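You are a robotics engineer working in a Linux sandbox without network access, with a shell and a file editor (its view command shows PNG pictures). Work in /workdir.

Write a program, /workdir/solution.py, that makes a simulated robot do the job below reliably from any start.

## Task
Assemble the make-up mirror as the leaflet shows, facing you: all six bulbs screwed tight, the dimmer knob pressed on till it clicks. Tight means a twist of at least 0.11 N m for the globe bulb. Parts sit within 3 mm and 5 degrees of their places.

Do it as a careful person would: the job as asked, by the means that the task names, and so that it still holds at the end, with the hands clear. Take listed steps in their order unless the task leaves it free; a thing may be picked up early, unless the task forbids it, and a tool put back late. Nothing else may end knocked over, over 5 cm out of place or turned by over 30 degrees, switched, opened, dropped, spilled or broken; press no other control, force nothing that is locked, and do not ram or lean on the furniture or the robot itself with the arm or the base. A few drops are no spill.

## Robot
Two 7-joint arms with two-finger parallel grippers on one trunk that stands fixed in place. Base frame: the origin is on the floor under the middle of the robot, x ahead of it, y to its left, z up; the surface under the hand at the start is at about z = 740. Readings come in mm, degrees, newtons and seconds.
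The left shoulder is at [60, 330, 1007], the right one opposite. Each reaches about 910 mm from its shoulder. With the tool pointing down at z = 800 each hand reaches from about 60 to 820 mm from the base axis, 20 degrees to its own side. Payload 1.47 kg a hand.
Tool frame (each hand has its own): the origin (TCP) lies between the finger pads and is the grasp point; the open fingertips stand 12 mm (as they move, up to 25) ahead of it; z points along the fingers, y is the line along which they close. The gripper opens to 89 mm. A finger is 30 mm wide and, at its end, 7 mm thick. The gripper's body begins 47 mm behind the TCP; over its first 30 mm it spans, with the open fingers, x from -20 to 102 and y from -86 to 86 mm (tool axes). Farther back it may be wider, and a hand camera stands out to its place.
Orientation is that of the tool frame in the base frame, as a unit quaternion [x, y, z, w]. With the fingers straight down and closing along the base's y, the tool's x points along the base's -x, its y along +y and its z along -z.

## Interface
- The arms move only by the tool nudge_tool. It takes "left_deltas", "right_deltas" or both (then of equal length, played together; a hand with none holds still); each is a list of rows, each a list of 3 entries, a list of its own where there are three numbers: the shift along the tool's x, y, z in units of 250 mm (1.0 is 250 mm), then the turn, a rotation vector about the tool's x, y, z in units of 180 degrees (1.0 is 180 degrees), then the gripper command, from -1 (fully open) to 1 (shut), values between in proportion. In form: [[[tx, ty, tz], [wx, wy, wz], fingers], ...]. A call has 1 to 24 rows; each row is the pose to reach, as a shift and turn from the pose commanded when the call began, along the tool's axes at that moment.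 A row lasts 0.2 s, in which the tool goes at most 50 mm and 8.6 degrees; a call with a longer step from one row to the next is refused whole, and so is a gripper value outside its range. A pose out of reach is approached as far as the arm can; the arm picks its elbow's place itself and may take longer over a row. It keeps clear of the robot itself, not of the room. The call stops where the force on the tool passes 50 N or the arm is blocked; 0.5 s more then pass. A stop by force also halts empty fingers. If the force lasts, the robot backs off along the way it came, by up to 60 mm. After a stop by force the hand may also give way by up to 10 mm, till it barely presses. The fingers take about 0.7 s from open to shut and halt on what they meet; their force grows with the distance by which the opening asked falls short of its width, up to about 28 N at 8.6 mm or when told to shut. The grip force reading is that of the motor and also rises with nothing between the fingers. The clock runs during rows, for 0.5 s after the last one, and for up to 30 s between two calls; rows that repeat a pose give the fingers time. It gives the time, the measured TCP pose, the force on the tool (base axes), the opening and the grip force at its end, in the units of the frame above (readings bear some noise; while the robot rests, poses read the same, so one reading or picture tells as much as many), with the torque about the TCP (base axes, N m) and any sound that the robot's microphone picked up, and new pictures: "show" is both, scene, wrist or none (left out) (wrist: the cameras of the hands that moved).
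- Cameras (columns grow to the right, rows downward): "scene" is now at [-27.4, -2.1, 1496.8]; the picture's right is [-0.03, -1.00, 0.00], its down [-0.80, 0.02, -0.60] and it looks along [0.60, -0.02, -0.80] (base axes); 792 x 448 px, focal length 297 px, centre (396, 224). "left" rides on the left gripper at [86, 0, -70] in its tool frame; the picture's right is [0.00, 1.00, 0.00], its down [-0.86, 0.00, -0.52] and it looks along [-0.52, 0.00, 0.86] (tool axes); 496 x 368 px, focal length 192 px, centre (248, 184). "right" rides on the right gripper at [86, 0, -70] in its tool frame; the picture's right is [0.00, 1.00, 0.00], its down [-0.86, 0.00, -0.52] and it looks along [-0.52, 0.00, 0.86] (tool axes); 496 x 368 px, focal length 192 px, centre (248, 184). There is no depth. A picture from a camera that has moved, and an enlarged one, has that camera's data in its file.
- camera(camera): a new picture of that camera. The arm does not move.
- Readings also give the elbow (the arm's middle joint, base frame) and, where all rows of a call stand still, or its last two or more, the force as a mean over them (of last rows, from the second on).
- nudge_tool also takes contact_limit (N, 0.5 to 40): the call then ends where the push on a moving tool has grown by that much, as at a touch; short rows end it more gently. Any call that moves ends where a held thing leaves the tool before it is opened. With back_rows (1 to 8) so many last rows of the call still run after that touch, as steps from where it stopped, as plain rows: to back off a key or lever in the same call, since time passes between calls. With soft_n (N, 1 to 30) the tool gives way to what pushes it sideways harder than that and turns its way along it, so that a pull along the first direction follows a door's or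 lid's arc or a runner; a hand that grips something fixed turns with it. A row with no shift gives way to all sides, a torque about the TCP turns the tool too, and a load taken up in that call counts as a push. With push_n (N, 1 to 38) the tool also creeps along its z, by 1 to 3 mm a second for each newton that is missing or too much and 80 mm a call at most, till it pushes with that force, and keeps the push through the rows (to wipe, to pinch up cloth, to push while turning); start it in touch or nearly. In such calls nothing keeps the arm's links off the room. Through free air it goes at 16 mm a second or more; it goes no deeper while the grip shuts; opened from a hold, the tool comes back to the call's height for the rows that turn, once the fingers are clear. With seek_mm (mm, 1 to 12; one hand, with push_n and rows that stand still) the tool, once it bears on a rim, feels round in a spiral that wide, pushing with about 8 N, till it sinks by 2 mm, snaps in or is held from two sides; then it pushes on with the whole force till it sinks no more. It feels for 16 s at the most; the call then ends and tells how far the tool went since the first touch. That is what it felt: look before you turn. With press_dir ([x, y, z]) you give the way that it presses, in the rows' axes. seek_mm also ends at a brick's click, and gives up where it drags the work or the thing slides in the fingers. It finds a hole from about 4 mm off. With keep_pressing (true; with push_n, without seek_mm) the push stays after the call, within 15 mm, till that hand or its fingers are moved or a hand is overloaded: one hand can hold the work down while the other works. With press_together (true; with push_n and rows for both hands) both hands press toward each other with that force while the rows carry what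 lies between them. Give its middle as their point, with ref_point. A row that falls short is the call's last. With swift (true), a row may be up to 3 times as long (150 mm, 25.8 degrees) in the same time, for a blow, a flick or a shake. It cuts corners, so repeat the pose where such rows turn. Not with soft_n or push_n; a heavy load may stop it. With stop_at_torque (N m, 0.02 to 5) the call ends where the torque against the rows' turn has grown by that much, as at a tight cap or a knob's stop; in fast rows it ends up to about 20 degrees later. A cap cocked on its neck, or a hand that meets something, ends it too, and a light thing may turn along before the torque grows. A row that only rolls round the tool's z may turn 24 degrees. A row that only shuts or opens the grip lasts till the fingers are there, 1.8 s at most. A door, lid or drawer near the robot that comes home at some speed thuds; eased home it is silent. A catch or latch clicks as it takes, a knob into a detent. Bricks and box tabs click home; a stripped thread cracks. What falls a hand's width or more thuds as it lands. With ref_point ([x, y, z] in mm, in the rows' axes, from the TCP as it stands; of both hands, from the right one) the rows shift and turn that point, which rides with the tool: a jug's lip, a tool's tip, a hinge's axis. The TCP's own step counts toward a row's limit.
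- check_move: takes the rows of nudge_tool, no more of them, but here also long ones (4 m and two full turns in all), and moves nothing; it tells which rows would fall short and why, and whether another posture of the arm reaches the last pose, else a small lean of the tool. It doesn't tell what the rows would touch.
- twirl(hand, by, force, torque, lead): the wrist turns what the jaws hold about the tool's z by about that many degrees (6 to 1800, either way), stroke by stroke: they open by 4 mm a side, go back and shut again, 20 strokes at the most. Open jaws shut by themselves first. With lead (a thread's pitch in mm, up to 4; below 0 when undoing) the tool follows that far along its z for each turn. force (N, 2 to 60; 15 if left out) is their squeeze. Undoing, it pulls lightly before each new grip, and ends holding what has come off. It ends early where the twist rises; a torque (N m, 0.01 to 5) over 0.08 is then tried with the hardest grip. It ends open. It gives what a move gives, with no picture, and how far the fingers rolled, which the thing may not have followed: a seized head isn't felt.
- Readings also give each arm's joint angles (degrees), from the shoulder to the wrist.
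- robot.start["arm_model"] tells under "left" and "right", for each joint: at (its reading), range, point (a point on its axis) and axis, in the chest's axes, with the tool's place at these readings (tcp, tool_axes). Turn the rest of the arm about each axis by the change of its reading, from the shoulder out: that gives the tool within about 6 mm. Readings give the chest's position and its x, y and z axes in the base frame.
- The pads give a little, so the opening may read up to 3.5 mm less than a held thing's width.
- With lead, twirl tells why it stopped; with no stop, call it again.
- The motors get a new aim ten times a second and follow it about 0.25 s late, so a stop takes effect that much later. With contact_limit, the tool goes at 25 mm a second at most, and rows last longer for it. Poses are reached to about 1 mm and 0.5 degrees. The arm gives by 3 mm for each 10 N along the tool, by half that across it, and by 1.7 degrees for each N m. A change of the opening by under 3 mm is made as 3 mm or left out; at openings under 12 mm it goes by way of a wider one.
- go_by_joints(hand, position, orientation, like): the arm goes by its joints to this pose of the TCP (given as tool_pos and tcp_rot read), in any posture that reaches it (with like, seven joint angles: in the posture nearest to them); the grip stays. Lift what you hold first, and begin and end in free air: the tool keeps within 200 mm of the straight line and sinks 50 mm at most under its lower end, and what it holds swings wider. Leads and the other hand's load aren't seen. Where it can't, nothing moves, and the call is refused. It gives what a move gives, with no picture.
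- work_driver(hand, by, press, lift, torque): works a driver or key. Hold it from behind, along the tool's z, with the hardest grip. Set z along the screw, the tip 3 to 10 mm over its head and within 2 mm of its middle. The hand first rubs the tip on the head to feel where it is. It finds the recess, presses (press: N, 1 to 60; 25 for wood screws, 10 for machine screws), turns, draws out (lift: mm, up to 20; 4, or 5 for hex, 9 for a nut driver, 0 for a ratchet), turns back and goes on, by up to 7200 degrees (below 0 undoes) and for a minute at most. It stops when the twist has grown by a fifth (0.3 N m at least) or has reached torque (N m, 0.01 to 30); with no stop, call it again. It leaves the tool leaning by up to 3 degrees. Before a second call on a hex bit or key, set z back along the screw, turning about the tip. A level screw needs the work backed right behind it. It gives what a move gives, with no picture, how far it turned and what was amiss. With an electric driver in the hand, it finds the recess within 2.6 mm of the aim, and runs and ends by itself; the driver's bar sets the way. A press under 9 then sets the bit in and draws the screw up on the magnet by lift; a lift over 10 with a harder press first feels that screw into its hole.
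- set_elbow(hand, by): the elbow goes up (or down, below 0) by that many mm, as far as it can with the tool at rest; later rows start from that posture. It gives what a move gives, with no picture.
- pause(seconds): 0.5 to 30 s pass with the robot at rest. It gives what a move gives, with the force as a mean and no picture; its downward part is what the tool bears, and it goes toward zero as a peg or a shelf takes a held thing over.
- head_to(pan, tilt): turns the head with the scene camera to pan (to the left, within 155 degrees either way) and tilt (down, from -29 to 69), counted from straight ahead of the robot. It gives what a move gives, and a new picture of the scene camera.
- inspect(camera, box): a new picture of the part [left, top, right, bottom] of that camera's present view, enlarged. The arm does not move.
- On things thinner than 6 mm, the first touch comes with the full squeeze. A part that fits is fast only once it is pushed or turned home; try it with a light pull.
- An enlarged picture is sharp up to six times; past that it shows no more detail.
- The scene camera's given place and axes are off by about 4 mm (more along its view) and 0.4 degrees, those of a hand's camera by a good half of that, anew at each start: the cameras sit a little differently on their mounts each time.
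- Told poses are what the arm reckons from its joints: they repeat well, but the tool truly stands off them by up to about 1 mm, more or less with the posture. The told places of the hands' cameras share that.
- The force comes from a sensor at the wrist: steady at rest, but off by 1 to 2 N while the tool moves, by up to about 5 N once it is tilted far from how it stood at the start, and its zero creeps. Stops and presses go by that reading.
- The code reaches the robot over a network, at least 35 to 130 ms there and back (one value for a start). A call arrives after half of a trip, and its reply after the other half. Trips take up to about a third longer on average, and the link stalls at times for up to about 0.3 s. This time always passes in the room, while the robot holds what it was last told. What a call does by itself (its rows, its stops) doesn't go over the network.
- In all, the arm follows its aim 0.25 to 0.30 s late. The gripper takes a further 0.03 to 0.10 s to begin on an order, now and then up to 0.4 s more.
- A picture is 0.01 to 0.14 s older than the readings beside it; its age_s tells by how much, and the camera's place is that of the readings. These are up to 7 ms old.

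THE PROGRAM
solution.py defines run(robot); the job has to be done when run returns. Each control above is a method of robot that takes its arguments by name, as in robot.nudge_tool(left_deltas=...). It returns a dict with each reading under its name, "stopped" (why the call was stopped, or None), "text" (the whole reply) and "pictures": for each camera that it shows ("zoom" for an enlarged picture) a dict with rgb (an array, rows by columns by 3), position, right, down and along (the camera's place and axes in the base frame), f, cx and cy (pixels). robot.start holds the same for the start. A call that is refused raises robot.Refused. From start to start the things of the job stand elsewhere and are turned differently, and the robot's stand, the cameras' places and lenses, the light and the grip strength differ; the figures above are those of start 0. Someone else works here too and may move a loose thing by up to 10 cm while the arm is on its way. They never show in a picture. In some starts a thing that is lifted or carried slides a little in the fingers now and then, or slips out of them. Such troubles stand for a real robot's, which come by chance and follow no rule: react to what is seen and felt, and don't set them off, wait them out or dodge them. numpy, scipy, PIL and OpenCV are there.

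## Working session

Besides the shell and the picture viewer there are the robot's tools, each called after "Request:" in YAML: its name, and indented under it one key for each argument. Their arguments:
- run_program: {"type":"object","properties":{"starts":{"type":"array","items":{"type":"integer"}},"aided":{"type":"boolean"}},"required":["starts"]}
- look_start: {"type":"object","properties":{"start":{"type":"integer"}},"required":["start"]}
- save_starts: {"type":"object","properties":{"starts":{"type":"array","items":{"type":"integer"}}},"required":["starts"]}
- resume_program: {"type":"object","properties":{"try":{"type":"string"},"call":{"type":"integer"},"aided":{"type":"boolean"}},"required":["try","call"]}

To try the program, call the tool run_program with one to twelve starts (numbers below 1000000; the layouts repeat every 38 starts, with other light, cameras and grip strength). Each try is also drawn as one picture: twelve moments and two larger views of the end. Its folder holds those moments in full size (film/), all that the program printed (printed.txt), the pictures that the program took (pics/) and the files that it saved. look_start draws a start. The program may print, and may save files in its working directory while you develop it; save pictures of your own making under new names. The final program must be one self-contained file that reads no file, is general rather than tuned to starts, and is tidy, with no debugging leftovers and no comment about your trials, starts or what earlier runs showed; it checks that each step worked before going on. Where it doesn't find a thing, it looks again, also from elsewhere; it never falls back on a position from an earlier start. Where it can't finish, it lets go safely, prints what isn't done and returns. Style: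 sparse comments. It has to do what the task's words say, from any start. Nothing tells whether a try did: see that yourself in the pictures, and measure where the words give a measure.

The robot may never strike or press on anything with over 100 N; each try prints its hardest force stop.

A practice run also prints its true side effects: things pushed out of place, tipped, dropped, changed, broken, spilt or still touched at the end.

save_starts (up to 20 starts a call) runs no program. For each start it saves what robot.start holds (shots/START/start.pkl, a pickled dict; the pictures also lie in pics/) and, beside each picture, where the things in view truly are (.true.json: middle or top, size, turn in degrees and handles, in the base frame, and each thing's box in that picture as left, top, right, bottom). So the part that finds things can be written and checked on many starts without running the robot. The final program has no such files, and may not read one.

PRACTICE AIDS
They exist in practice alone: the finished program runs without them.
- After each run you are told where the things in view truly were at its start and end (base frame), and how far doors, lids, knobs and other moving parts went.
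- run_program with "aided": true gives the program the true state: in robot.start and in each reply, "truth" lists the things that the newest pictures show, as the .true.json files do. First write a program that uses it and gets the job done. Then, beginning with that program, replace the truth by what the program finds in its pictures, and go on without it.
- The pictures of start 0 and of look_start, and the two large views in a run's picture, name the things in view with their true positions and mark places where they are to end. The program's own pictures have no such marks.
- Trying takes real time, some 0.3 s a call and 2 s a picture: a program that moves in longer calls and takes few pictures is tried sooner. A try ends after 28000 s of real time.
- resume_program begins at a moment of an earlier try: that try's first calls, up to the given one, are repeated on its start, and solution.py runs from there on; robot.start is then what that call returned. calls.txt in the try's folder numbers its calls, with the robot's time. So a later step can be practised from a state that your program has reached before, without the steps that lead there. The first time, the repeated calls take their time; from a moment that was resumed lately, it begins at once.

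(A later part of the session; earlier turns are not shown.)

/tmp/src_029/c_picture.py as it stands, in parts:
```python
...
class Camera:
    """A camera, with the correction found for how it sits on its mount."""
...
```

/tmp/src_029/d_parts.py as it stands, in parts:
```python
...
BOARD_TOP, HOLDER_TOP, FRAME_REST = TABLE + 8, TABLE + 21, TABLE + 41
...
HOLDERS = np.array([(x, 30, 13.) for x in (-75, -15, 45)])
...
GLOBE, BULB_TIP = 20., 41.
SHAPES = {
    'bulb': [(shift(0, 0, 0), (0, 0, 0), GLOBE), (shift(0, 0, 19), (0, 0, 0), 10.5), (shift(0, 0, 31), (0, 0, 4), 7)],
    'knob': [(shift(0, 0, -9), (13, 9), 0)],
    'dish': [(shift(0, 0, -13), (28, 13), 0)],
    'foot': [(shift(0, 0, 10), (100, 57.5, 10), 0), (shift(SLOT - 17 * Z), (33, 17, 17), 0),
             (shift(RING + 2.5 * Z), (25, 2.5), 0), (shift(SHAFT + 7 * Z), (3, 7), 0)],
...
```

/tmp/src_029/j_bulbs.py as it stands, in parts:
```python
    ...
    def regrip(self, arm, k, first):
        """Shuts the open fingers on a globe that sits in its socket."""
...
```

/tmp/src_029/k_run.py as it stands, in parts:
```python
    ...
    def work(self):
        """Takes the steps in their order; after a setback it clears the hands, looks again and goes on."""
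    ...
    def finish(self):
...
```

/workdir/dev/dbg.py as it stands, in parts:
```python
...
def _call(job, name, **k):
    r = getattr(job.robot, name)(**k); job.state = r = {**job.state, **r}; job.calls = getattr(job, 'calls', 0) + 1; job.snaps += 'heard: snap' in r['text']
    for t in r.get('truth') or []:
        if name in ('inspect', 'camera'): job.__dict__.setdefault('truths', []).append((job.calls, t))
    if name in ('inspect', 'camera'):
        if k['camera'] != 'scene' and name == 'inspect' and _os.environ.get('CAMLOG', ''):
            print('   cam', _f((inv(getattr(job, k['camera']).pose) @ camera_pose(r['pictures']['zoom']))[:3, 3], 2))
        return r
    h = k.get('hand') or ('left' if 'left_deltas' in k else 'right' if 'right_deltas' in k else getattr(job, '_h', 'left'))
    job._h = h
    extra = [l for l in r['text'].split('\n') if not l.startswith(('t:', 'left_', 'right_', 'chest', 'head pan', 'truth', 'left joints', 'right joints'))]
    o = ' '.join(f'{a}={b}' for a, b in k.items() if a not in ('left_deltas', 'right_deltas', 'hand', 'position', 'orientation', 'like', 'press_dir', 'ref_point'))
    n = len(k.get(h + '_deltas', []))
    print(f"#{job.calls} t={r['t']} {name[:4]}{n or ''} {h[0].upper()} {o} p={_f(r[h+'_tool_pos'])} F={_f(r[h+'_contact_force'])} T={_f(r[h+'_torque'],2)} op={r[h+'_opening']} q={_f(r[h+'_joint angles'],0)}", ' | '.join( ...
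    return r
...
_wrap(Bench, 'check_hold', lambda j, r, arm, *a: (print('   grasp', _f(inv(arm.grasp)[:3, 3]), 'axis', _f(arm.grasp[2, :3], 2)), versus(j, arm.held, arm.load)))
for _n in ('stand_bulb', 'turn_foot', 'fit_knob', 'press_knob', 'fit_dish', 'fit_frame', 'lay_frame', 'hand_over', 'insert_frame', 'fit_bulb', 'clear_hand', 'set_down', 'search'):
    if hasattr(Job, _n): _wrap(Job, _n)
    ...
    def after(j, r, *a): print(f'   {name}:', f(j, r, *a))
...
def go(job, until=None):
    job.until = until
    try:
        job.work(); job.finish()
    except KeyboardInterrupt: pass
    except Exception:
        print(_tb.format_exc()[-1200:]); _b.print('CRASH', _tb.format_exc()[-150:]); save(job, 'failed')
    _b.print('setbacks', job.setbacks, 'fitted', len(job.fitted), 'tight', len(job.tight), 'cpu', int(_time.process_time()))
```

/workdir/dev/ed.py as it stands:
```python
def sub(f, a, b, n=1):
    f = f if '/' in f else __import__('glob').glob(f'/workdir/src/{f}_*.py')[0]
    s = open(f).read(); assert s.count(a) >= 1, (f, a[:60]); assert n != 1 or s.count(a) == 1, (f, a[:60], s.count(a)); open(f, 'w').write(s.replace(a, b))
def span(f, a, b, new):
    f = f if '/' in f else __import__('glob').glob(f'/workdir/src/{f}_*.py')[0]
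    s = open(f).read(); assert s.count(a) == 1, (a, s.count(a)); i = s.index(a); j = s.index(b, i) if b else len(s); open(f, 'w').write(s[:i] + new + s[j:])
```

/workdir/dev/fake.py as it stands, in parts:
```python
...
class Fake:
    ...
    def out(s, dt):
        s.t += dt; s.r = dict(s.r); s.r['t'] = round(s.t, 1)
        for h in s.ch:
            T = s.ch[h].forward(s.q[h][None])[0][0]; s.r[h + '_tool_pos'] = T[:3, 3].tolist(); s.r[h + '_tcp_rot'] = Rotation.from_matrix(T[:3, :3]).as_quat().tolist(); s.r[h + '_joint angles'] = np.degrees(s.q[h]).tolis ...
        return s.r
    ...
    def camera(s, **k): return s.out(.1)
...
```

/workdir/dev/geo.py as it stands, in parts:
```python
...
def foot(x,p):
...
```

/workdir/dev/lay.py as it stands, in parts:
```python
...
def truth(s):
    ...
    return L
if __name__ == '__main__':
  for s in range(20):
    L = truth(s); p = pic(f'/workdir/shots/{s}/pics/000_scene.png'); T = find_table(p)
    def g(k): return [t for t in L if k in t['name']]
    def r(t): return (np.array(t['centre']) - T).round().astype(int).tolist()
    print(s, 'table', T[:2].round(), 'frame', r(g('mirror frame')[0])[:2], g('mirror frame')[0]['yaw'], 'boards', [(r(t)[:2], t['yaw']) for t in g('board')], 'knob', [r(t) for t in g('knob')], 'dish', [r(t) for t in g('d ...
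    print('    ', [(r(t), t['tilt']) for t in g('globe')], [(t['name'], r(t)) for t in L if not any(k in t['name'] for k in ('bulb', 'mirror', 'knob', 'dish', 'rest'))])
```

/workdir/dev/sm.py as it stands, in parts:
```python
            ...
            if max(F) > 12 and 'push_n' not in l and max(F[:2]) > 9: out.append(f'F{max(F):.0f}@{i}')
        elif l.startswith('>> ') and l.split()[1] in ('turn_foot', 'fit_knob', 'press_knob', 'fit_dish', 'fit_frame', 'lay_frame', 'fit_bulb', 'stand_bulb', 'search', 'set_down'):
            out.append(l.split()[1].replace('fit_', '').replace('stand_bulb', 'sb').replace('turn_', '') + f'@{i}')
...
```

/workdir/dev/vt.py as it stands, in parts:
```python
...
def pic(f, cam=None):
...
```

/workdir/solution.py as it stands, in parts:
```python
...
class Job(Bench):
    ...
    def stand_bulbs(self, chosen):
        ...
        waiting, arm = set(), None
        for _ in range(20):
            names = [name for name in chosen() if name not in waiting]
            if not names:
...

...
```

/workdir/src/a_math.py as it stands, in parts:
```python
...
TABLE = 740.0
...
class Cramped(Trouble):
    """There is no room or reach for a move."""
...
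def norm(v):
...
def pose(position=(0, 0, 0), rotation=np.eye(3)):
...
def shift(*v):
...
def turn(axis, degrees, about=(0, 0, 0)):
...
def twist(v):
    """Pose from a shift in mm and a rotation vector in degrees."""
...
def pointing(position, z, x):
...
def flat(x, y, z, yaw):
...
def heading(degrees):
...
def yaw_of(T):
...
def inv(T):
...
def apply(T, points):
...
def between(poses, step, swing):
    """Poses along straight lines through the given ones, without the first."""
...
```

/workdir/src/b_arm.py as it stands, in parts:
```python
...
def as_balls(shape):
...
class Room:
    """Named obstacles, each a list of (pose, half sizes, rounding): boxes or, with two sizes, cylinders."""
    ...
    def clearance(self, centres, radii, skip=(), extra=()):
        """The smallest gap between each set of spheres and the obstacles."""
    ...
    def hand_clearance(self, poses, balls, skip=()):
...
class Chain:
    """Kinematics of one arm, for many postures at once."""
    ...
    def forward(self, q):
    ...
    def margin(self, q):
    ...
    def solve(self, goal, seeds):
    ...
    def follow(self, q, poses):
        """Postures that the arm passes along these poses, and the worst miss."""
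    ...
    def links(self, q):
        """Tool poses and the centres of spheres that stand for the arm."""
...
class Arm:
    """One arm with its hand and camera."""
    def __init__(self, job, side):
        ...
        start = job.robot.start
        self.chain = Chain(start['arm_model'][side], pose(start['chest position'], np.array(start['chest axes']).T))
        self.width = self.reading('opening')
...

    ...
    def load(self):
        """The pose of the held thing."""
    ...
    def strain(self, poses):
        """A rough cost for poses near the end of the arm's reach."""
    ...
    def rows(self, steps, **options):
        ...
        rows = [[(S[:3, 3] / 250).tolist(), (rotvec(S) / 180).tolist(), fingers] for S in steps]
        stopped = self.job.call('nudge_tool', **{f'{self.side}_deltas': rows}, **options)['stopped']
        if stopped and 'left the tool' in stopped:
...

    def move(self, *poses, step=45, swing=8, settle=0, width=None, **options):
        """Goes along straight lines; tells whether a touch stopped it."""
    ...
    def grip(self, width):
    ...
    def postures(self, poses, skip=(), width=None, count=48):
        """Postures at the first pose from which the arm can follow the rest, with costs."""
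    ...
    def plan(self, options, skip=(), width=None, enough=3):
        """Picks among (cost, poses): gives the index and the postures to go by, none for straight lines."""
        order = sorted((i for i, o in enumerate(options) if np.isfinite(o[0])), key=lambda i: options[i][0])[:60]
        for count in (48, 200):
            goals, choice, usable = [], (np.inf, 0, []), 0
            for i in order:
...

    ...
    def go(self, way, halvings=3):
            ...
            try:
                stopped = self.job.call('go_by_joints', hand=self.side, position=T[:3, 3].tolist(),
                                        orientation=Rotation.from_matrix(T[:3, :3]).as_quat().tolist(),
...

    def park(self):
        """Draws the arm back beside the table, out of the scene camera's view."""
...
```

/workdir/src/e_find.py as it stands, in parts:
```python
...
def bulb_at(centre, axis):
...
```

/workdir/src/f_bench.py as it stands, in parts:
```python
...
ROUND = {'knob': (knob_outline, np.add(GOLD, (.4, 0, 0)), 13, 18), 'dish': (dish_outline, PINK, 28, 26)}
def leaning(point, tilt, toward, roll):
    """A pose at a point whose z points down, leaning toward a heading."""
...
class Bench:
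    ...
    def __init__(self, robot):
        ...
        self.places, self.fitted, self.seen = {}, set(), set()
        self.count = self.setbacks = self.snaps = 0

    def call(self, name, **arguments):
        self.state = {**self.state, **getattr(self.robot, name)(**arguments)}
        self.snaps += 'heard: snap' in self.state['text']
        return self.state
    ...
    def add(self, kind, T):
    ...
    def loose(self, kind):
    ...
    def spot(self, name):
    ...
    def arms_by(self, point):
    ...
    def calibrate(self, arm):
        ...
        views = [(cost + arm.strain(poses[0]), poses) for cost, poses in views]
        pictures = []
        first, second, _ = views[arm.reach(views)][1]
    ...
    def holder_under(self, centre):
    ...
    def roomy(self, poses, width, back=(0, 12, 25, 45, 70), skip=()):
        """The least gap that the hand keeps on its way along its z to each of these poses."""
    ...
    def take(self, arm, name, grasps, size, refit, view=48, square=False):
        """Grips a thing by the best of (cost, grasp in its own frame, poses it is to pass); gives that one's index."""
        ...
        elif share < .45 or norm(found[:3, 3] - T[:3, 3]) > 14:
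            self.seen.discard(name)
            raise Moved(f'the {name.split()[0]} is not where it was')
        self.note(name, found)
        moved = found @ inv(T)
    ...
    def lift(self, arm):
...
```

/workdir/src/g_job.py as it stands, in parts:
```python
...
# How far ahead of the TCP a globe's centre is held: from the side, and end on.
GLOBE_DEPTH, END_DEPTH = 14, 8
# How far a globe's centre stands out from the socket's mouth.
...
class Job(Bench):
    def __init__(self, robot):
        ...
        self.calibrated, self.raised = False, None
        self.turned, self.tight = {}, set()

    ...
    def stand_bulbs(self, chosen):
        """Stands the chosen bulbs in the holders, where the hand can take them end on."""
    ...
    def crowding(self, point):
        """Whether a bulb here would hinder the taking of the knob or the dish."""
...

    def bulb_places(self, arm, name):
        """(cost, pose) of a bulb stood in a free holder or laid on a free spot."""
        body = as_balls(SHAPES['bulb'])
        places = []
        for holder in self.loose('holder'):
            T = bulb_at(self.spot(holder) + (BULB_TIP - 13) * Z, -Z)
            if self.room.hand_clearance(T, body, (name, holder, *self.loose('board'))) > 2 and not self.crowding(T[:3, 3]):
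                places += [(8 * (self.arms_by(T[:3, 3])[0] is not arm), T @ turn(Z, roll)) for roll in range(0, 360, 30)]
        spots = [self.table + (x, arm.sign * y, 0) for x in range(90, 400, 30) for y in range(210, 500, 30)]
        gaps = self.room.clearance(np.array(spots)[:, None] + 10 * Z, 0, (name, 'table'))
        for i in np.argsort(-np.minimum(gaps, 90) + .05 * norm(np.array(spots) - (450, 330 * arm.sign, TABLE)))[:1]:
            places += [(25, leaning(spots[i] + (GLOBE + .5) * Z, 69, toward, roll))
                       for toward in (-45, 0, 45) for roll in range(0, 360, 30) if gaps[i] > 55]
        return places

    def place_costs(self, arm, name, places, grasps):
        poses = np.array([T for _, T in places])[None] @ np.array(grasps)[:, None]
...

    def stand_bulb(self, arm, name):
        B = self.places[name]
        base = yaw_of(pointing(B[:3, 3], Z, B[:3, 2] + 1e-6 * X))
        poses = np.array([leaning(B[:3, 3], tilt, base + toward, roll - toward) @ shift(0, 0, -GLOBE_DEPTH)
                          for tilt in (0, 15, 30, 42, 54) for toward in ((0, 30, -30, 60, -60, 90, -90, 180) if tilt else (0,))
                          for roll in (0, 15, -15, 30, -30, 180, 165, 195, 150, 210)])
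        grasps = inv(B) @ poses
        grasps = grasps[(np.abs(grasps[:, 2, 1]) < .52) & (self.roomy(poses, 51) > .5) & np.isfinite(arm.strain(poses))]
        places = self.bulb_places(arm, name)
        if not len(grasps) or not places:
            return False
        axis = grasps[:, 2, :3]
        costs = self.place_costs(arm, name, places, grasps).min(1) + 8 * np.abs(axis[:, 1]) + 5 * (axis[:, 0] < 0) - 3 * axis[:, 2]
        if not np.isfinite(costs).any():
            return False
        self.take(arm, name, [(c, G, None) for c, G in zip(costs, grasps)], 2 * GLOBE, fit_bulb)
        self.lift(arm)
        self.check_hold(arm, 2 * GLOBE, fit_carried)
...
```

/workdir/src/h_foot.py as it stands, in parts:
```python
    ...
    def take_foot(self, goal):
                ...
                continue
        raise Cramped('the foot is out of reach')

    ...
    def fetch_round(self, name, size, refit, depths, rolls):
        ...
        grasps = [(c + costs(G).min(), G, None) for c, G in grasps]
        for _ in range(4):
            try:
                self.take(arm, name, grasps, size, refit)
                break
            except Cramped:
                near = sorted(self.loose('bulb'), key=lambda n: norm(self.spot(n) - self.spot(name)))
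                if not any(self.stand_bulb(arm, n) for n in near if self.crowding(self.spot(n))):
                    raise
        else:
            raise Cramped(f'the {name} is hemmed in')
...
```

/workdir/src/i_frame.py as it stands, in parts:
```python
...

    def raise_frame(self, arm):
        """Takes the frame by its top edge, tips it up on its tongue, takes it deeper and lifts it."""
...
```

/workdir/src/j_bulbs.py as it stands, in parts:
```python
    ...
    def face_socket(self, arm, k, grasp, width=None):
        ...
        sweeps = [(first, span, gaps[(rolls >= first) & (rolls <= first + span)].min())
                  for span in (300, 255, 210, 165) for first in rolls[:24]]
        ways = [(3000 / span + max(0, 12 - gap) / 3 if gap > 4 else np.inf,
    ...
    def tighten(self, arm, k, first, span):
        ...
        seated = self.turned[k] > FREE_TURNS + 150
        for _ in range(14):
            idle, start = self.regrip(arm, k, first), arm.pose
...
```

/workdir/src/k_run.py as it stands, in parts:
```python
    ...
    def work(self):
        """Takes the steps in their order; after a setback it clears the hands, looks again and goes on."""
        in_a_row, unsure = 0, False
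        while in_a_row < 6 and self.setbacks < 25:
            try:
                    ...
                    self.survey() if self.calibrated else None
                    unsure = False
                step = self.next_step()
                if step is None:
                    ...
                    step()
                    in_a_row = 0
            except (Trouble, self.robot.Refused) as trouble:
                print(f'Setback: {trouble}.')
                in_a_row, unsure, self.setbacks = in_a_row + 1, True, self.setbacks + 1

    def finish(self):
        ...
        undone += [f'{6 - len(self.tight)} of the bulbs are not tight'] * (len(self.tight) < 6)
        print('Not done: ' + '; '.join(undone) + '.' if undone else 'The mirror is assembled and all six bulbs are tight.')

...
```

```bash
cd /workdir && cat > /tmp/p4.py <<'E'
exec(open('/workdir/dev/ed.py').read())
span('g', "    def bulb_places(self", "    def place_costs", '''    def bulb_places(self, arm, name):
        """(cost, pose) of a bulb stood in a free holder or, once, laid on a free spot."""
        body, places = as_balls(SHAPES['bulb']), []
        for holder in self.loose('holder'):
            T = bulb_at(self.spot(holder) + (BULB_TIP - 13) * Z, -Z)
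            across = self.arms_by(T[:3, 3])[0] is not arm
            if self.room.hand_clearance(T, body, (name, holder, *self.loose('board'))) > 2 and not self.crowding(T[:3, 3]):
                places += [(30 * across, T @ turn(Z, roll)) for roll in range(0, 360, 30) if self.in_a_row > 1 or not across]
        spots = np.array([self.table + (x, arm.sign * y, 0) for x in range(90, 400, 30) for y in range(210, 500, 30)])
        gaps = self.room.clearance(spots[:, None] + 10 * Z, 0, (name, 'table'))
        i = np.argmax(np.minimum(gaps, 90) - .05 * norm(spots - (450, 330 * arm.sign, TABLE)))
        if gaps[i] > 55 and name not in self.laid:
            places += [(25, leaning(spots[i] + (GLOBE + .5) * Z, 69, toward, roll)) for toward in (-45, 0, 45) for roll in range(0, 360, 30)]
        return places

''')
span('g', "    def stand_bulb(self, arm, name):", "        self.lift(arm)", '''    def stand_bulb(self, arm, name):
        B, places = self.places[name], self.bulb_places(arm, name)
        base = yaw_of(pointing(B[:3, 3], Z, B[:3, 2] + 1e-6 * X))
        poses = np.array([leaning(B[:3, 3], tilt, base + toward, roll - toward) @ shift(0, 0, -depth) for depth in SIDE_DEPTHS
                          for tilt in (0, 15, 30, 42, 54) for toward in ((0, 30, -30, 60, -60, 90, -90, 180) if tilt else (0,))
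                          for roll in (0, 15, -15, 30, -30, 180, 165, 195, 150, 210)]).reshape(len(SIDE_DEPTHS), -1, 4, 4)
        clear = self.roomy(poses.reshape(-1, 4, 4), 51).reshape(len(poses), -1) > .5
        grasps = inv(B) @ poses[clear & (clear.cumsum(0) == 1) & np.isfinite(arm.strain(poses))]
        grasps = grasps[np.abs(grasps[:, 2, 1]) < .52]
        if not len(grasps) or not places:
            raise Cramped('a bulb is hemmed in')
        axis = grasps[:, 2, :3]
        costs = self.place_costs(arm, name, places, grasps).min(1) + norm(grasps[:, :3, 3])
        costs += 8 * np.abs(axis[:, 1]) + 5 * (axis[:, 0] < 0) - 3 * axis[:, 2]
        self.take(arm, name, [(c, G, None) for c, G in zip(costs, grasps)], 2 * GLOBE, fit_bulb)
''')
sub('g', '''            self.seen.discard(name)
        return True
''', '''            self.seen.discard(name)
            self.laid.add(name)
''')
sub('g', "GLOBE_DEPTH, END_DEPTH = 14, 8", "SIDE_DEPTHS, END_DEPTH = (14, 17, 19.5), 8")
sub('g', "self.turned, self.tight = {}, set()", "self.turned, self.tight, self.laid = {}, set(), set()")
sub('f', "self.count = self.setbacks = self.snaps = 0", "self.count = self.setbacks = self.in_a_row = self.snaps = 0")
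sub('k', "        in_a_row, unsure = 0, False\n        while in_a_row < 6", "        unsure = False\n        while self.in_a_row < 6")
sub('k', "                    in_a_row = 0", "                    self.in_a_row = 0")
sub('k', "in_a_row, unsure, self.setbacks = in_a_row + 1, True, self.setbacks + 1", "self.in_a_row, self.setbacks, unsure = self.in_a_row + 1, self.setbacks + 1, True")
span('h', "        for _ in range(4):\n            try:\n                self.take(arm, name, grasps", "        self.lift(arm)", '''        try:
            self.take(arm, name, grasps, size, refit)
        except Cramped:
            self.stand_bulbs(lambda: [bulb for bulb in self.loose('bulb') if self.crowding(self.spot(bulb))])
            arm.other.park()
            self.take(arm, name, grasps, size, refit)
''')
E
python3 /tmp/p4.py; grep -n GLOBE_DEPTH src/*.py
cat > dev/sim.py <<'E'
"""offline: the whole job on a kinematic robot with perfect sight; tests logic and planning. usage: sim.py seeds..."""
import sys, traceback
exec(open('/workdir/dev/lay.py').read().split('if __name__')[0])
real_find_table = find_table
VERBOSE = os.environ.get('V')
class World:
    def __init__(w, seed):
        s = seed % 20; rng = w.rng = np.random.default_rng(seed); L = truth(s); w.start = pickle.load(open(f'/workdir/shots/{s}/start.pkl', 'rb'))
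        w.table = real_find_table(pic(f'/workdir/shots/{s}/pics/000_scene.png')); off = np.zeros(3)
        if seed >= 100:
            new = np.array([rng.choice([180, 225, 272, 272, 323, 368]), rng.choice([-115, -60, 35, 86]), TABLE]); off = new - w.table; w.table = new
        def g(k): return [(np.array(t['centre']) + off, t['yaw'], t['tilt']) for t in L if k in t['name']]
        c, yaw, _ = g('mirror frame')[0]; w.frame = flat(*c[:2], 781, yaw) @ shift(0, 31, 0)
        c, yaw, _ = g('mirror foot')[0]; w.foot = flat(*c[:2], TABLE, yaw)
        B = g('board') or [(w.table + (280, y, 10), -90, 0) for y in (270, -270)]
        w.boards = [flat(*c[:2], BOARD_TOP, yaw + 90) for c, yaw, _ in B]
        w.holders = [apply(T, HOLDERS * [1, -np.sign(T[1, 3] - w.table[1]), 1]) for T in w.boards]
        w.round = {}
        for k, h in (('knob', 9), ('dish', 13)):
            c, _, _ = g(k)[0]; w.round[k] = flat(*(c + h * Z), rng.uniform(0, 360))
        w.leaflet = flat(*(w.table + (rng.uniform(480, 560), rng.uniform(295, 390), 0)), rng.uniform(-12, 12))
        w.cloth = [(shift(w.table + (440, -490, 20)), (110, 105, 50), 0)]
        room = Room(); put = lambda n, T: room.things.__setitem__(n, [(T @ S, h, r) for S, h, r in SHAPES[n.split()[0]]])
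        put('frame', w.frame); put('rest', w.frame); put('foot', w.foot); put('knob', w.round['knob']); put('dish', w.round['dish'])
        for i, T in enumerate(w.boards): put(f'board {i}', T)
        for i, m in enumerate(np.vstack(w.holders)): put(f'holder {i}', shift(m))
        w.bulbs, body = [], as_balls(SHAPES['bulb'])
        for c, _, tilt in g('globe'):
            if tilt < 20: T = bulb_at(min(np.vstack(w.holders), key=lambda m: norm(m - c)) + 28 * Z, -Z)
            else:
                C = np.array([bulb_at(c - 10.7 * a, a) for h in rng.permutation(72) * 5 for a in [heading(h) * np.sin(np.radians(tilt)) - Z * np.cos(np.radians(tilt))]])
                gap, tip = room.hand_clearance(C, body), room.hand_clearance(C, body[1:])
                T = C[np.argmax(np.minimum(gap, -1.5) - (.3 * np.maximum(0, tip - 1) if tilt > 76 else 0))]
            w.bulbs.append(T); put(f'bulb {len(w.bulbs)}', T)
class Robot:
    class Refused(Exception): pass
    def __init__(s, w):
        s.start = w.start; s.r = {**w.start, 'text': '', 'stopped': None}; s.t = s.calls = 0; s.notes = []; s.job = None
        s.ch = {h: Chain(s.start['arm_model'][h], pose(s.start['chest position'])) for h in ('left', 'right')}
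        s.q = {h: np.radians(s.start[h + '_joint angles']) for h in s.ch}; s.out(0); s.start = {**s.r}
    def out(s, dt):
        s.t += dt; s.calls += 1; s.r = dict(s.r); s.r['t'] = round(s.t, 1)
        for h in s.ch:
            T = s.ch[h].forward(s.q[h][None])[0][0]; s.r[h + '_tool_pos'] = T[:3, 3].tolist(); s.r[h + '_tcp_rot'] = Rotation.from_matrix(T[:3, :3]).as_quat().tolist(); s.r[h + '_joint angles'] = np.degrees(s.q[h]).tolist()
        return s.r
    def where(s): return '<'.join(f.name for f in traceback.extract_stack()[::-1] if f.name not in ('where', 'audit', 'call', 'rows', 'nudge_tool', 'go_by_joints', 'g', 'go', 'work', 'one', '<module>'))[:70]
    def audit(s, h, path):
        arm = getattr(s.job, h); w = s.where()
        a, b = arm.gaps(path, ('foot', 'frame', 'table', *s.job.loose('holder'), *s.job.loose('board'), *s.job.fitted) if not 'reach' in w and not 'park' in w else ('foot',) * (arm.held == 'frame'))
        if a.min() < 5 or b.min() < -2.5 and not any(k in w for k in ('hand_over', 'raise_frame', 'lay_frame')): s.notes.append(f'[{h[0]} arm {a.min():.0f} hand {b.min():.0f} {w}]')
        if VERBOSE: print(f'#{s.calls} t={s.t:.0f} {h[0]} {s.ch[h].forward(path[-1:])[0][0][:3, 3].round()} q {np.degrees(path[-1]).round()} gaps {a.min():.0f} {b.min():.0f} {w}')
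    def nudge_tool(s, **k):
        s.r['text'] = 'heard: snap' if k.get('push_n') == 12 else ''
        for h in s.ch:
            if h + '_deltas' not in k: continue
            rows = k[h + '_deltas']; assert len(rows) <= 24; arm = getattr(s.job, h); T = s.ch[h].forward(s.q[h][None])[0][0]
            P = [T @ twist(np.r_[np.array(r[0]) * 250, np.array(r[1]) * 180]) for r in rows]
            path, miss = s.ch[h].follow(s.q[h][None], P)
            bad = (path[0] < s.ch[h].limits[:, 0]).any(1) | (path[0] > s.ch[h].limits[:, 1]).any(1)
            if miss[0] > 2 or bad.any():
                s.notes.append(f'[{h[0]} REACH {miss[0]:.0f} {s.where()}]'); s.r['text'] = 'out of reach'; path = path[:, :max(1, bad.argmax())]
            s.q[h] = path[0, -1]; width = round(89 * (1 - rows[-1][2]) / 2, 1)
            if width > 0: s.r[h + '_opening'] = width
            elif 'grip' in s.where():
                f = sys._getframe()
                while f.f_code.co_name != 'grip': f = f.f_back
                f = f.f_back; n = f.f_code.co_name
                s.r[h + '_opening'] = f.f_locals['size'] - 1.5 if n == 'take' else 38.5 if n == 'regrip' else 33 if n == 'raise_frame' and s.r[h + '_opening'] > 40 else 17
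            if len(rows) > 1: s.audit(h, path[0])
        return s.out(.2 * len(rows) + .7)
    def go_by_joints(s, hand, position, orientation, like):
        a, like = s.q[hand], np.radians(like); T = s.ch[hand].forward(like[None])[0][0]
        q = s.ch[hand].solve(T, like[None] + W.rng.normal(0, .04, (1, 7))); s.q[hand] = q[0] if len(q) and np.abs(q[0] - like).max() < .3 else like; s.r['text'] = ''
        s.audit(hand, a + (s.q[hand] - a) * np.linspace(0, 1, 40)[:, None]); return s.out(1 + np.degrees(np.abs(a - like).max()) / 50)
    def head_to(s, **k): return {**s.out(1), 'pictures': {'scene': s.start['pictures']['scene']}}
class Picture(Picture):
    def __init__(s, shot, camera): s.camera, s.told, s.f, s.middle = camera, camera.carrier() @ camera.offset, 300, np.zeros(2)
Camera.look = Camera.overview = lambda s, *a: Picture(None, s)
def near(L, p): return min(L, key=lambda T: norm(T[:3, 3] - p))
find_table = lambda p: W.table
find_cloth = lambda *a: W.cloth
find_leaflet = lambda *a: (.9, W.leaflet)
find_frame = lambda *a: (.9, W.frame)
find_foot = lambda *a: (.9, W.foot)
find_boards = lambda *a: [(.9, T) for T in W.boards]
holders_on = lambda p, T: min(W.holders, key=lambda H: norm(H[0] - T[:3, 3]))
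find_round = lambda p, outline, *a: (.9, W.round['knob' if outline is knob_outline else 'dish'])
find_globes = lambda p, c, reach, free: [(.9, shift(T[:3, 3])) for T in W.bulbs if norm((T[:3, 3] - c)[:2]) < reach]
fit_globe = lambda p, c: (.9, near(W.bulbs, c)[:3, 3])
bulb_axis = lambda views: (9, near(W.bulbs, views[0][1])[:3, 2])
fit_carried = fit_held = fit_limb = lambda p, T, *a: (.9, T)
fit_collar = lambda *a: (.9, 37)
fit_foot = lambda p, T: (.9, W.foot)
pointer_yaw = lambda p, T: pose(T[:3, 3], W.round['knob'][:3, :3]) if 'knob' in W.round else T
match = lambda p, o, poses, *a: (.9, poses[0] if o is mouth_outline else poses[len(poses) // 2])
fit = lambda P, o, T, *a, **k: (.9, T)
def wrap_(cls, name, after):
    f = getattr(cls, name)
    def g(s, *a, **k):
        before = a[0].held; r = f(s, *a, **k); after(s, before, *a); return r
    setattr(cls, name, g)
def taken(job, _, arm, name, *a):
    if name.startswith('bulb'): T = near(W.bulbs, arm.source[:3, 3]); W.bulbs = [B for B in W.bulbs if B is not T]
    W.round.pop(name, None); W.log.append(f'{arm.side[0]}{name[0].upper()}' + (f'{a[1]:.0f}' if name == 'foot' else ''))
def put(job, name, arm, *a):
    T = job.places[name]
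    if name.startswith('bulb'):
        lay = not job.holder_under(T[:3, 3]); W.bulbs.append(turn(Z, W.rng.normal(0, 30) * lay, T[:3, 3]) @ T); W.log.append('lay' if lay else '|')
    if name == 'foot': W.foot = T
wrap_(Bench, 'take', taken); wrap_(Bench, 'release', put)
def tighten(self, arm, k, first, span):
    self.regrip(arm, k, first); arm.roll(span); arm.grip(49); arm.roll(-span); arm.grip(0) if 0 else None; arm.roll(W.rng.uniform(30, span))
    self.tight.add(k); arm.move(arm.pose @ shift(0, 0, -65), step=25); W.log.append(f'k{k}:{span}'); self.robot.t += 50
Job.tighten = tighten
def one(seed):
    global W, print
    W = World(seed); W.log = []; robot = Robot(W); job = robot.job = Job(robot); t = time.process_time()
    import builtins
    print = lambda *a: (W.log.append(f'\n    !{a[0]} ({robot.calls} {"<".join(f.name for f in traceback.extract_tb(sys.exc_info()[2])[::-1])[:90]})\n    ') if sys.exc_info()[2] else W.log.append(a[0][:60])) if not a[0].startswith('#') else builtins.print(*a)
    for a in job.arms: a.bias = np.zeros(3)
    try: job.work(); job.finish()
    except Exception: W.log.append(traceback.format_exc()[-900:])
    print = builtins.print
    print(f'{seed} {W.table[:2]} foot {W.foot[:2, 3].round()} t={robot.t:.0f} cpu={time.process_time() - t:.0f}', ' '.join(W.log).replace(' |', '|').replace('The mirror is assembled and all six bulbs are tight.', 'OK'), *(['\n    '] + robot.notes[:6] if robot.notes else []), flush=True)
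    return job
if __name__ == '__main__':
    for s in sys.argv[1:]: job = one(int(s))
E
time python3 dev/sim.py 0
```

```text
Traceback (most recent call last):
  File "/workdir/dev/sim.py", line 127, in <module>
    for s in sys.argv[1:]: job = one(int(s))
                                 ~~~^^^^^^^^
  File "/workdir/dev/sim.py", line 117, in one
    W = World(seed); W.log = []; robot = Robot(W); job = robot.job = Job(robot); t = time.process_time()
  File "/workdir/dev/sim.py", line 9, in __init__
    w.table = real_find_table(pic(f'/workdir/shots/{s}/pics/000_scene.png')); off = np.zeros(3)
                              ~~~^^^^^^^^^^^^^^^^^^^^^^^^^^^^^^^^^^^^^^^^^^
  File "<string>", line 12, in pic
  File "/workdir/dev/sim.py", line 77, in __init__
    def __init__(s, shot, camera): s.camera, s.told, s.f, s.middle = camera, camera.carrier() @ camera.offset, 300, np.zeros(2)
                                                                             ^^^^^^^^^^^^^^
AttributeError: 'Cam' object has no attribute 'carrier'

real	0m0.787s
user	0m0.535s
sys	0m0.171s
```

```bash
cd /workdir && python3 - <<'E'
s=open('dev/sim.py').read()
s=s.replace("real_find_table = find_table\n","""if not os.path.exists('/workdir/dev/tables.pkl'): pickle.dump([find_table(pic(f'/workdir/shots/{s}/pics/000_scene.png')) for s in range(20)], open('/workdir/dev/tables.pkl', 'wb'))
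TABLES = pickle.load(open('/workdir/dev/tables.pkl', 'rb'))
""").replace("real_find_table(pic(f'/workdir/shots/{s}/pics/000_scene.png'))","TABLES[s]")
open('dev/sim.py','w').write(s)
E
time python3 dev/sim.py 0
```

```text
0 [269.  35.] foot [606.  15.] t=785 cpu=49 rB| rF34 rK lD lB| lB| lB| rB| rB| rB 
    !Setback: the right arm finds no way there. (160 plan<reach<face_socket<fit_bulb<work)
     lB k4:165 lB k2:300 lB k0:300 rB 
    !Setback: the right arm finds no way there. (239 plan<reach<face_socket<fit_bulb<work)
     rB 
    !Setback: the right arm finds no way there. (252 plan<reach<face_socket<fit_bulb<work)
     
    !Setback: no bulb is to be seen. (275 search<next_bulb<fit_bulb<work)
     
    !Setback: no bulb is to be seen. (289 search<next_bulb<fit_bulb<work)
     
    !Setback: no bulb is to be seen. (303 search<next_bulb<fit_bulb<work)
     
    !Setback: no bulb is to be seen. (318 search<next_bulb<fit_bulb<work)
     Not done: 3 of the bulbs are not tight.
real	0m57.467s
user	0m57.192s
sys	0m0.248s
```

```bash
cd /workdir && python3 - <<'E'
s=open('dev/sim.py').read()
s=s.replace("def tighten(self, arm, k","""def back(job, name, arm):
    if name.startswith('bulb'): W.bulbs.append(arm.source)
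    elif name in ROUND: W.round[name] = arm.source
wrap_(Job, 'set_down', back)
_plan = Arm.plan
def plan(s, options, skip=(), width=None):
    try: return _plan(s, options, skip, width)
    except Cramped:
        O = sorted([o for o in options if np.isfinite(o[0])], key=lambda o: o[0]); st = dict(opts=len(O), ik=0, follow=0, margin=0, pace=0, arm=0, hand=0)
        for base, poses in O[:60:3]:
            rng = np.random.default_rng(0); q = s.chain.solve(poses[0], np.radians(rng.uniform([-110, -50, -150, 40, -170, -60, -170], [110, 90, 150, 150, 170, 150, 170], (48, 7)))); st['ik'] += len(q)
            if not len(q): continue
            P, miss = s.chain.follow(q, between(poses, 30, 8)); ok = miss < .5; st['follow'] += ok.sum(); ok &= s.chain.margin(P).min(1) > 3; st['margin'] += ok.sum()
            ok &= np.degrees(np.abs(np.diff(P, axis=1)).max((1, 2), initial=0)) < 25; st['pace'] += ok.sum()
            if ok.any(): a, h = s.gaps(P[ok], skip, width); st['arm'] += (a.min(1) > 8).sum(); st['hand'] += ((a.min(1) > 8) & (h[:, 0] > 2)).sum()
        W.log.append('{' + ' '.join(f'{k}={v}' for k, v in st.items()) + '}')
        if os.environ.get('STOP'): globals().update(A=s, OPT=options, SKIP=skip, WIDTH=width); raise KeyboardInterrupt
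        raise
Arm.plan = plan
def tighten(self, arm, k""").replace("    except Exception: W.log","    except KeyboardInterrupt: pass\n    except Exception: W.log")
open('dev/sim.py','w').write(s)
E
cat > dev/u6.py <<'E'
import os; os.environ['STOP'] = '1'
exec(open('/workdir/dev/sim.py').read().split("if __name__ == '__main__':\n    for s in sys")[0])
job = one(0)
print('now', np.degrees(A.joints).round(), A.pose[:3, 3], A.gaps(A.joints))
O = sorted([o for o in OPT if np.isfinite(o[0])], key=lambda o: o[0])
print(len(O), [round(o[0], 1) for o in O][:70])
for base, poses in O[:60:6]:
    q, c = A.postures(poses, SKIP, WIDTH); print(base, poses[0][:3, 3], poses[0][:3, 0], len(q), c.round(1)[:5], np.degrees(q[:2]).round())
E
python3 dev/u6.py
```

```text
0 [269.  35.] foot [606.  15.] t=295 cpu=19 rB| rF34 rK lD lB| lB| lB| rB| rB| rB {opts=12 ik=110 follow=110 margin=5 pace=5 arm=0 hand=0}
now [ 25.   2.  -9. 132.   0.  46.  58.] [ 480. -205.  867.] (np.float64(145.65504455566406), np.float64(42.46222686767578))
12 [np.float64(12.6), np.float64(15.1), np.float64(15.1), np.float64(15.1), np.float64(15.1), np.float64(19.0), np.float64(19.0), np.float64(19.0), np.float64(19.0), np.float64(19.0), np.float64(19.0), np.float64(19.0)]
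12.58760347553328 [517.08 -59.   854.  ] [ 0.    0.87 -0.5 ] 0 [] []
19.004715774998523 [517.08 -59.   854.  ] [ 0.    0.97 -0.26] 0 [] []
```

```bash
cd /workdir && cat >> dev/u6.py <<'E'
print(np.degrees(A.chain.limits).T)
rng = np.random.default_rng(0)
for base, poses in O[:3]:
    q = A.chain.solve(poses[0], np.radians(rng.uniform([-110, -50, -150, 40, -170, -60, -170], [110, 90, 150, 150, 170, 150, 170], (100, 7))))
    P, miss = A.chain.follow(q, between(poses, 30, 8)); a, h = A.gaps(P, SKIP, WIDTH); m = A.chain.margin(P).min(1)
    T, C = A.chain.links(P)
    for i in np.argsort(-a.min(1))[:14]:
        g = A.room.clearance(C[i][:, :, None], Chain.RADII[:, None]).min(0)
        print(base.round(), np.degrees(P[i, 0]).round(), np.degrees(P[i, -1]).round(), f'margin {m[i]:.0f} arm {a[i].min():.0f} link {g.argmin()} {g.min():.0f}')
E
python3 dev/u6.py | tail -46
```

```text
12.58760347553328 [517.08 -59.   854.  ] [ 0.    0.87 -0.5 ] 0 [] []
19.004715774998523 [517.08 -59.   854.  ] [ 0.    0.97 -0.26] 0 [] []
[[-175. -116. -175.   -3. -175.  -95. -175.]
 [ 175.  118.  175.  181.  175.  178.  175.]]
13.0 [  53.   27.   -3.  140. -128.   81.   50.] [  15.   34.   28.  134. -143.   87.  294.] margin -119 arm 41 link 13 41
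13.0 [  41.   27.    9.  140. -131.   85.   47.] [  -2.   41.   44.  135. -150.   94.  286.] margin -111 arm 41 link 13 41
13.0 [  20.   30.   29.  141. -136.   92.   42.] [ -28.   72.   64.  137. -178.  104.  257.] margin -82 arm 41 link 13 41
13.0 [  34.   28.   16.  141. -132.   87.   46.] [ -12.   49.   53.  136. -157.   98.  278.] margin -103 arm 41 link 13 41
13.0 [-154.  -29. -157.  141. -134.   90.   44.] [-202.  -61. -120.  137. -168.  103.  267.] margin -92 arm 41 link 13 41
13.0 [  60.   27.   -9.  140. -127.   79.   52.] [  23.   32.   20.  134. -140.   85.  297.] margin -122 arm 41 link 13 41
13.0 [  19.   31.   31.  142. -136.   93.   41.] [ -30.   76.   65.  137. -181.  104.  253.] margin -78 arm 41 link 13 41
13.0 [  35.   28.   15.  141. -132.   87.   46.] [ -10.   47.   51.  136. -155.   97.  280.] margin -105 arm 41 link 13 41
13.0 [  37.   27.   13.  141. -131.   86.   47.] [  -7.   45.   49.  136. -153.   96.  282.] margin -107 arm 41 link 13 41
13.0 [  26.   29.   24.  141. -134.   90.   44.] [ -23.   62.   61.  137. -169.  103.  266.] margin -91 arm 41 link 13 41
13.0 [  14.   32.   35.  142. -138.   94.   40.] [ -34.   84.   66.  137. -188.  103.  246.] margin -71 arm 34 link 3 34
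13.0 [  12.   33.   37.  142. -139.   95.   39.] [ -35.   88.   67.  137. -191.  103.  243.] margin -68 arm 27 link 3 27
13.0 [   8.   34.   40.  142. -140.   97.   37.] [ -38.   94.   68.  137. -197.  101.  237.] margin -62 arm 16 link 3 16
13.0 [  86.   33.  -34.  138. -121.   68.   58.] [  47.   31.   -3.  132. -134.   77.  304.] margin -129 arm 14 link 4 14
15.0 [  11.   33.   37.  142. -139.   96.   39.] [ -30.   75.   65.  137. -180.  104.  209.] margin -34 arm 41 link 13 41
15.0 [  38.   27.   13.  141. -131.   86.   47.] [   2.   39.   40.  135. -148.   92.  243.] margin -68 arm 41 link 13 41
15.0 [  12.   33.   37.  142. -139.   95.   39.] [ -30.   75.   65.  137. -180.  104.  209.] margin -34 arm 41 link 13 41
15.0 [  43.   27.    8.  140. -130.   84.   48.] [   9.   36.   34.  134. -145.   90.  246.] margin -71 arm 41 link 13 41
15.0 [  55.   27.   -4.  140. -128.   80.   51.] [  24.   32.   20.  134. -140.   84.  252.] margin -77 arm 41 link 13 41
15.0 [-121.  -27.  172.  140. -127.   79.   52.] [-151.  -31.  195.  133. -139.   83.  253.] margin -78 arm 41 link 13 41
15.0 [   8.   35.   41.  142. -140.   97.   37.] [ -33.   81.   66.  137. -186.  104.  203.] margin -28 arm 40 link 3 40
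15.0 [   4.   37.   44.  143. -142.   99.   35.] [ -35.   87.   67.  137. -191.  103.  198.] margin -23 arm 28 link 3 28
15.0 [  -2.   40.   49.  143. -146.  102.   32.] [ -39.   97.   68.  136. -199.  100.  190.] margin -24 arm 13 link 3 13
15.0 [  -4.   42.   51.  143. -147.  103.   31.] [ -40.  100.   68.  136. -201.   99.  188.] margin -26 arm 10 link 3 10
15.0 [  -4.   42.   51.  143. -147.  103.   30.] [ -40.  100.   68.  136. -202.   99.  187.] margin -27 arm 10 link 3 10
15.0 [  -6.   43.   52.  143. -148.  104.   29.] [ -41.  102.   69.  136. -203.   98.  185.] margin -28 arm 8 link 3 8
15.0 [  -7.   45.   53.  144. -150.  105.   28.] [ -42.  105.   69.  136. -205.   97.  184.] margin -30 arm 7 link 3 7
15.0 [ 173.  -45. -126.  144. -150.  105.   28.] [ 138. -105. -111.  136. -205.   97.  184.] margin -30 arm 7 link 3 7
15.0 [  41.   27.    9.  140. -130.   85.   63.] [   7.   37.   35.  135. -146.   90.  260.] margin -85 arm 41 link 13 41
15.0 [  71.   29.  -20.  139. -125.   74.   69.] [  40.   30.    4.  133. -136.   79.  272.] margin -97 arm 41 link 13 41
15.0 [  44.   27.    6.  140. -130.   84.   63.] [  11.   35.   32.  134. -144.   89.  262.] margin -87 arm 41 link 13 41
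15.0 [   9.   34.   40.  142. -140.   97.   53.] [ -32.   79.   66.  137. -184.  104.  220.] margin -45 arm 41 link 13 41
15.0 [  63.   27.  -11.  140. -126.   78.   67.] [  32.   31.   12.  133. -138.   82.  269.] margin -94 arm 41 link 13 41
15.0 [-110.  -28.  162.  139. -125.   75.   69.] [-141.  -30.  185.  133. -136.   79.  271.] margin -96 arm 41 link 13 41
15.0 [  14.   32.   35.  142. -138.   94.   55.] [ -27.   69.   63.  137. -175.  104.  229.] margin -54 arm 41 link 13 41
15.0 [   9.   34.   40.  142. -140.   97.   53.] [ -32.   79.   66.  137. -184.  104.  220.] margin -45 arm 41 link 13 41
15.0 [  63.   28.  -12.  140. -126.   78.   67.] [  32.   31.   11.  133. -138.   82.  270.] margin -95 arm 41 link 13 41
15.0 [   7.   35.   41.  142. -141.   97.   52.] [ -33.   82.   66.  137. -187.  104.  218.] margin -43 arm 39 link 3 39
15.0 [-100.  -31.  151.  139. -123.   71.   72.] [-132.  -31.  176.  132. -134.   76.  274.] margin -99 arm 30 link 4 30
15.0 [  -0.   39.   48.  143. -144.  101.   48.] [ -38.   94.   68.  137. -197.  101.  207.] margin -32 arm 17 link 3 17
15.0 [ -94.  -33.  145.  138. -121.   68.   73.] [-127.  -31.  171.  132. -133.   74.  276.] margin -101 arm 13 link 4 13
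15.0 [  87.   33.  -35.  138. -121.   67.   73.] [  54.   31.  -10.  132. -133.   74.  276.] margin -101 arm 11 link 4 11
```

```bash
cd /workdir && grep -h "face_socket:" runs/029*/log.txt | tr '\n' ' '; cat > /tmp/p5.py <<'E'
exec(open('/workdir/dev/ed.py').read())
sub('j', "for span in (300, 255, 210, 165) for", "for span in (300, 255, 210, 165, 135, 105) for")
sub('j', "for _ in range(14):", "for _ in range(20):")
sub('b', "key=lambda i: options[i][0])[:60]\n", "key=lambda i: options[i][0])\n        order = order[:30] + order[30::1 + len(order) // 50]\n")
E
python3 /tmp/p5.py; (python3 dev/sim.py 0 2 4 6 8 > /tmp/s1.txt & python3 dev/sim.py 1 3 5 11 12 > /tmp/s2.txt; wait); cat /tmp/s1.txt /tmp/s2.txt
```

```text
   face_socket: (np.int64(330), 165)    face_socket: (np.int64(15), 300)    face_socket: (np.int64(210), 165)    face_socket: (np.int64(330), 165)    face_socket: (np.int64(15), 300) !! face_socket: the right arm finds no way there    face_socket: (np.int64(240), 165)    face_socket: (np.int64(60), 300)    face_socket: (np.int64(0), 300)    face_socket: (np.int64(60), 300) 0 [269.  35.] foot [606.  15.] t=860 cpu=38 rB| rF34 rK lD lB| lB| lB| rB| rB| rB k5:105 rB k3:300 rB k1:300 lB k4:135 lB k2:300 lB k0:300 OK
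2 [224.  38.] foot [545.  18.] t=852 cpu=38 lF34 rK lD rB| rB| lB| lB| lB| lB k4:135 lB k2:300 lB k0:300 rB k5:135 rB k3:300 rB k1:300 OK
4 [323.  38.] foot [665.  18.] t=861 cpu=39 rF34 rK lD rB| rB| rB| lB| lB| lB| rB k5:135 rB k3:300 rB k1:300 lB k4:135 lB k2:300 lB k0:300 OK
6 [182.  86.] foot [511.  66.] t=226 cpu=14 lF34 rK lD lB| lB| lB| rB| rB| rB| {opts=0 ik=0 follow=0 margin=0 pace=0 arm=0 hand=0} 
    !Setback: the left arm finds no way there. (122 plan<plan<reach<raise_frame<fit_frame<work)
     {opts=0 ik=0 follow=0 margin=0 pace=0 arm=0 hand=0} 
    !Setback: the left arm finds no way there. (122 plan<plan<reach<raise_frame<fit_frame<work)
     {opts=0 ik=0 follow=0 margin=0 pace=0 arm=0 hand=0} 
    !Setback: the left arm finds no way there. (122 plan<plan<reach<raise_frame<fit_frame<work)
     {opts=0 ik=0 follow=0 margin=0 pace=0 arm=0 hand=0} 
    !Setback: the left arm finds no way there. (122 plan<plan<reach<raise_frame<fit_frame<work)
     {opts=0 ik=0 follow=0 margin=0 pace=0 arm=0 hand=0} 
    !Setback: the left arm finds no way there. (122 plan<plan<reach<raise_frame<fit_frame<work)
     {opts=0 ik=0 follow=0 margin=0 pace=0 arm=0 hand=0} 
    !Setback: the left arm finds no way there. (122 plan<plan<reach<raise_frame<fit_frame<work)
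     Not done: the frame is not in place; 6 of the bulbs are not  
     [l arm -1 hand 6 move<release<stand_bulb<stand_bulbs<fit_frame] [l arm -1 hand 35 park<stand_bulbs<fit_frame]
8 [230.  80.] foot [523.  60.] t=876 cpu=41 rF34 rK lD rB| rB lay rB| rB| lB| lB| lB k4:135 lB k2:300 lB k0:300 rB k5:135 rB k3:300 rB k1:300 OK 
     [r arm 5 hand 2 move<release<stand_bulb<stand_bulbs<fit_frame] [r arm 5 hand 21 reach<hover<look_round<stand_bulbs<fit_frame]
1 [ 275. -118.] foot [590. -78.] t=860 cpu=39 rF34 rK lD rB| rB| rB| lB| lB| lB| rB k5:135 rB k3:300 rB k1:300 lB k4:135 lB k2:300 lB k0:300 OK 
     [l arm -9 hand 5 move<release<stand_bulb<stand_bulbs<fit_frame] [l arm -9 hand 24 reach<take<stand_bulb<stand_bulbs<fit_frame]
3 [ 221. -115.] foot [556. -95.] t=762 cpu=46 rF34 rK lD lB| rB| rB| rB| rB k5:135 rB k3:300 rB k1:300 lB k4:135 lB k2:300 
    !Setback: no bulb can be taken end on. (246 next_bulb<fit_bulb<work)
     
    !Setback: no bulb can be taken end on. (249 next_bulb<fit_bulb<work)
     
    !Setback: no bulb can be taken end on. (251 next_bulb<fit_bulb<work)
     
    !Setback: no bulb can be taken end on. (253 next_bulb<fit_bulb<work)
     
    !Setback: no bulb can be taken end on. (255 next_bulb<fit_bulb<work)
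     
    !Setback: no bulb can be taken end on. (257 next_bulb<fit_bulb<work)
     Not done: 1 of the bulbs are not tight. 
     [r arm 174 hand -4 move<turn_foot] [r arm 174 hand -4 move<turn_foot]
5 [218.  41.] foot [587.  21.] t=868 cpu=40 lF34 rK lD lB| lB| lB| rB| rB| rB| lB k4:135 lB k2:300 lB k0:300 rB k5:135 rB k3:300 rB k1:300 OK
11 [ 368. -115.] foot [722. -95.] t=245 cpu=13 rF34 rF66 rK lD lB| lB| lB| rB| rB| rB| {opts=0 ik=0 follow=0 margin=0 pace=0 arm=0 hand=0} 
    !Setback: the left arm finds no way there. (134 plan<plan<reach<raise_frame<fit_frame<work)
     {opts=0 ik=0 follow=0 margin=0 pace=0 arm=0 hand=0} 
    !Setback: the left arm finds no way there. (134 plan<plan<reach<raise_frame<fit_frame<work)
     {opts=0 ik=0 follow=0 margin=0 pace=0 arm=0 hand=0} 
    !Setback: the left arm finds no way there. (134 plan<plan<reach<raise_frame<fit_frame<work)
     {opts=0 ik=0 follow=0 margin=0 pace=0 arm=0 hand=0} 
    !Setback: the left arm finds no way there. (134 plan<plan<reach<raise_frame<fit_frame<work)
     {opts=0 ik=0 follow=0 margin=0 pace=0 arm=0 hand=0} 
    !Setback: the left arm finds no way there. (134 plan<plan<reach<raise_frame<fit_frame<work)
     {opts=0 ik=0 follow=0 margin=0 pace=0 arm=0 hand=0} 
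    !Setback: the left arm finds no way there. (134 plan<plan<reach<raise_frame<fit_frame<work)
     Not done: the frame is not in place; 6 of the bulbs are not 
12 [ 368. -109.] foot [698. -89.] t=897 cpu=39 rB| rF66 {opts=0 ik=0 follow=0 margin=0 pace=0 arm=0 hand=0} rB lay lB| rK lD lB| lB| rB| rB| rB k5:135 rB k3:300 rB k1:300 lB k4:135 lB k2:300 lB k0:300 OK
```

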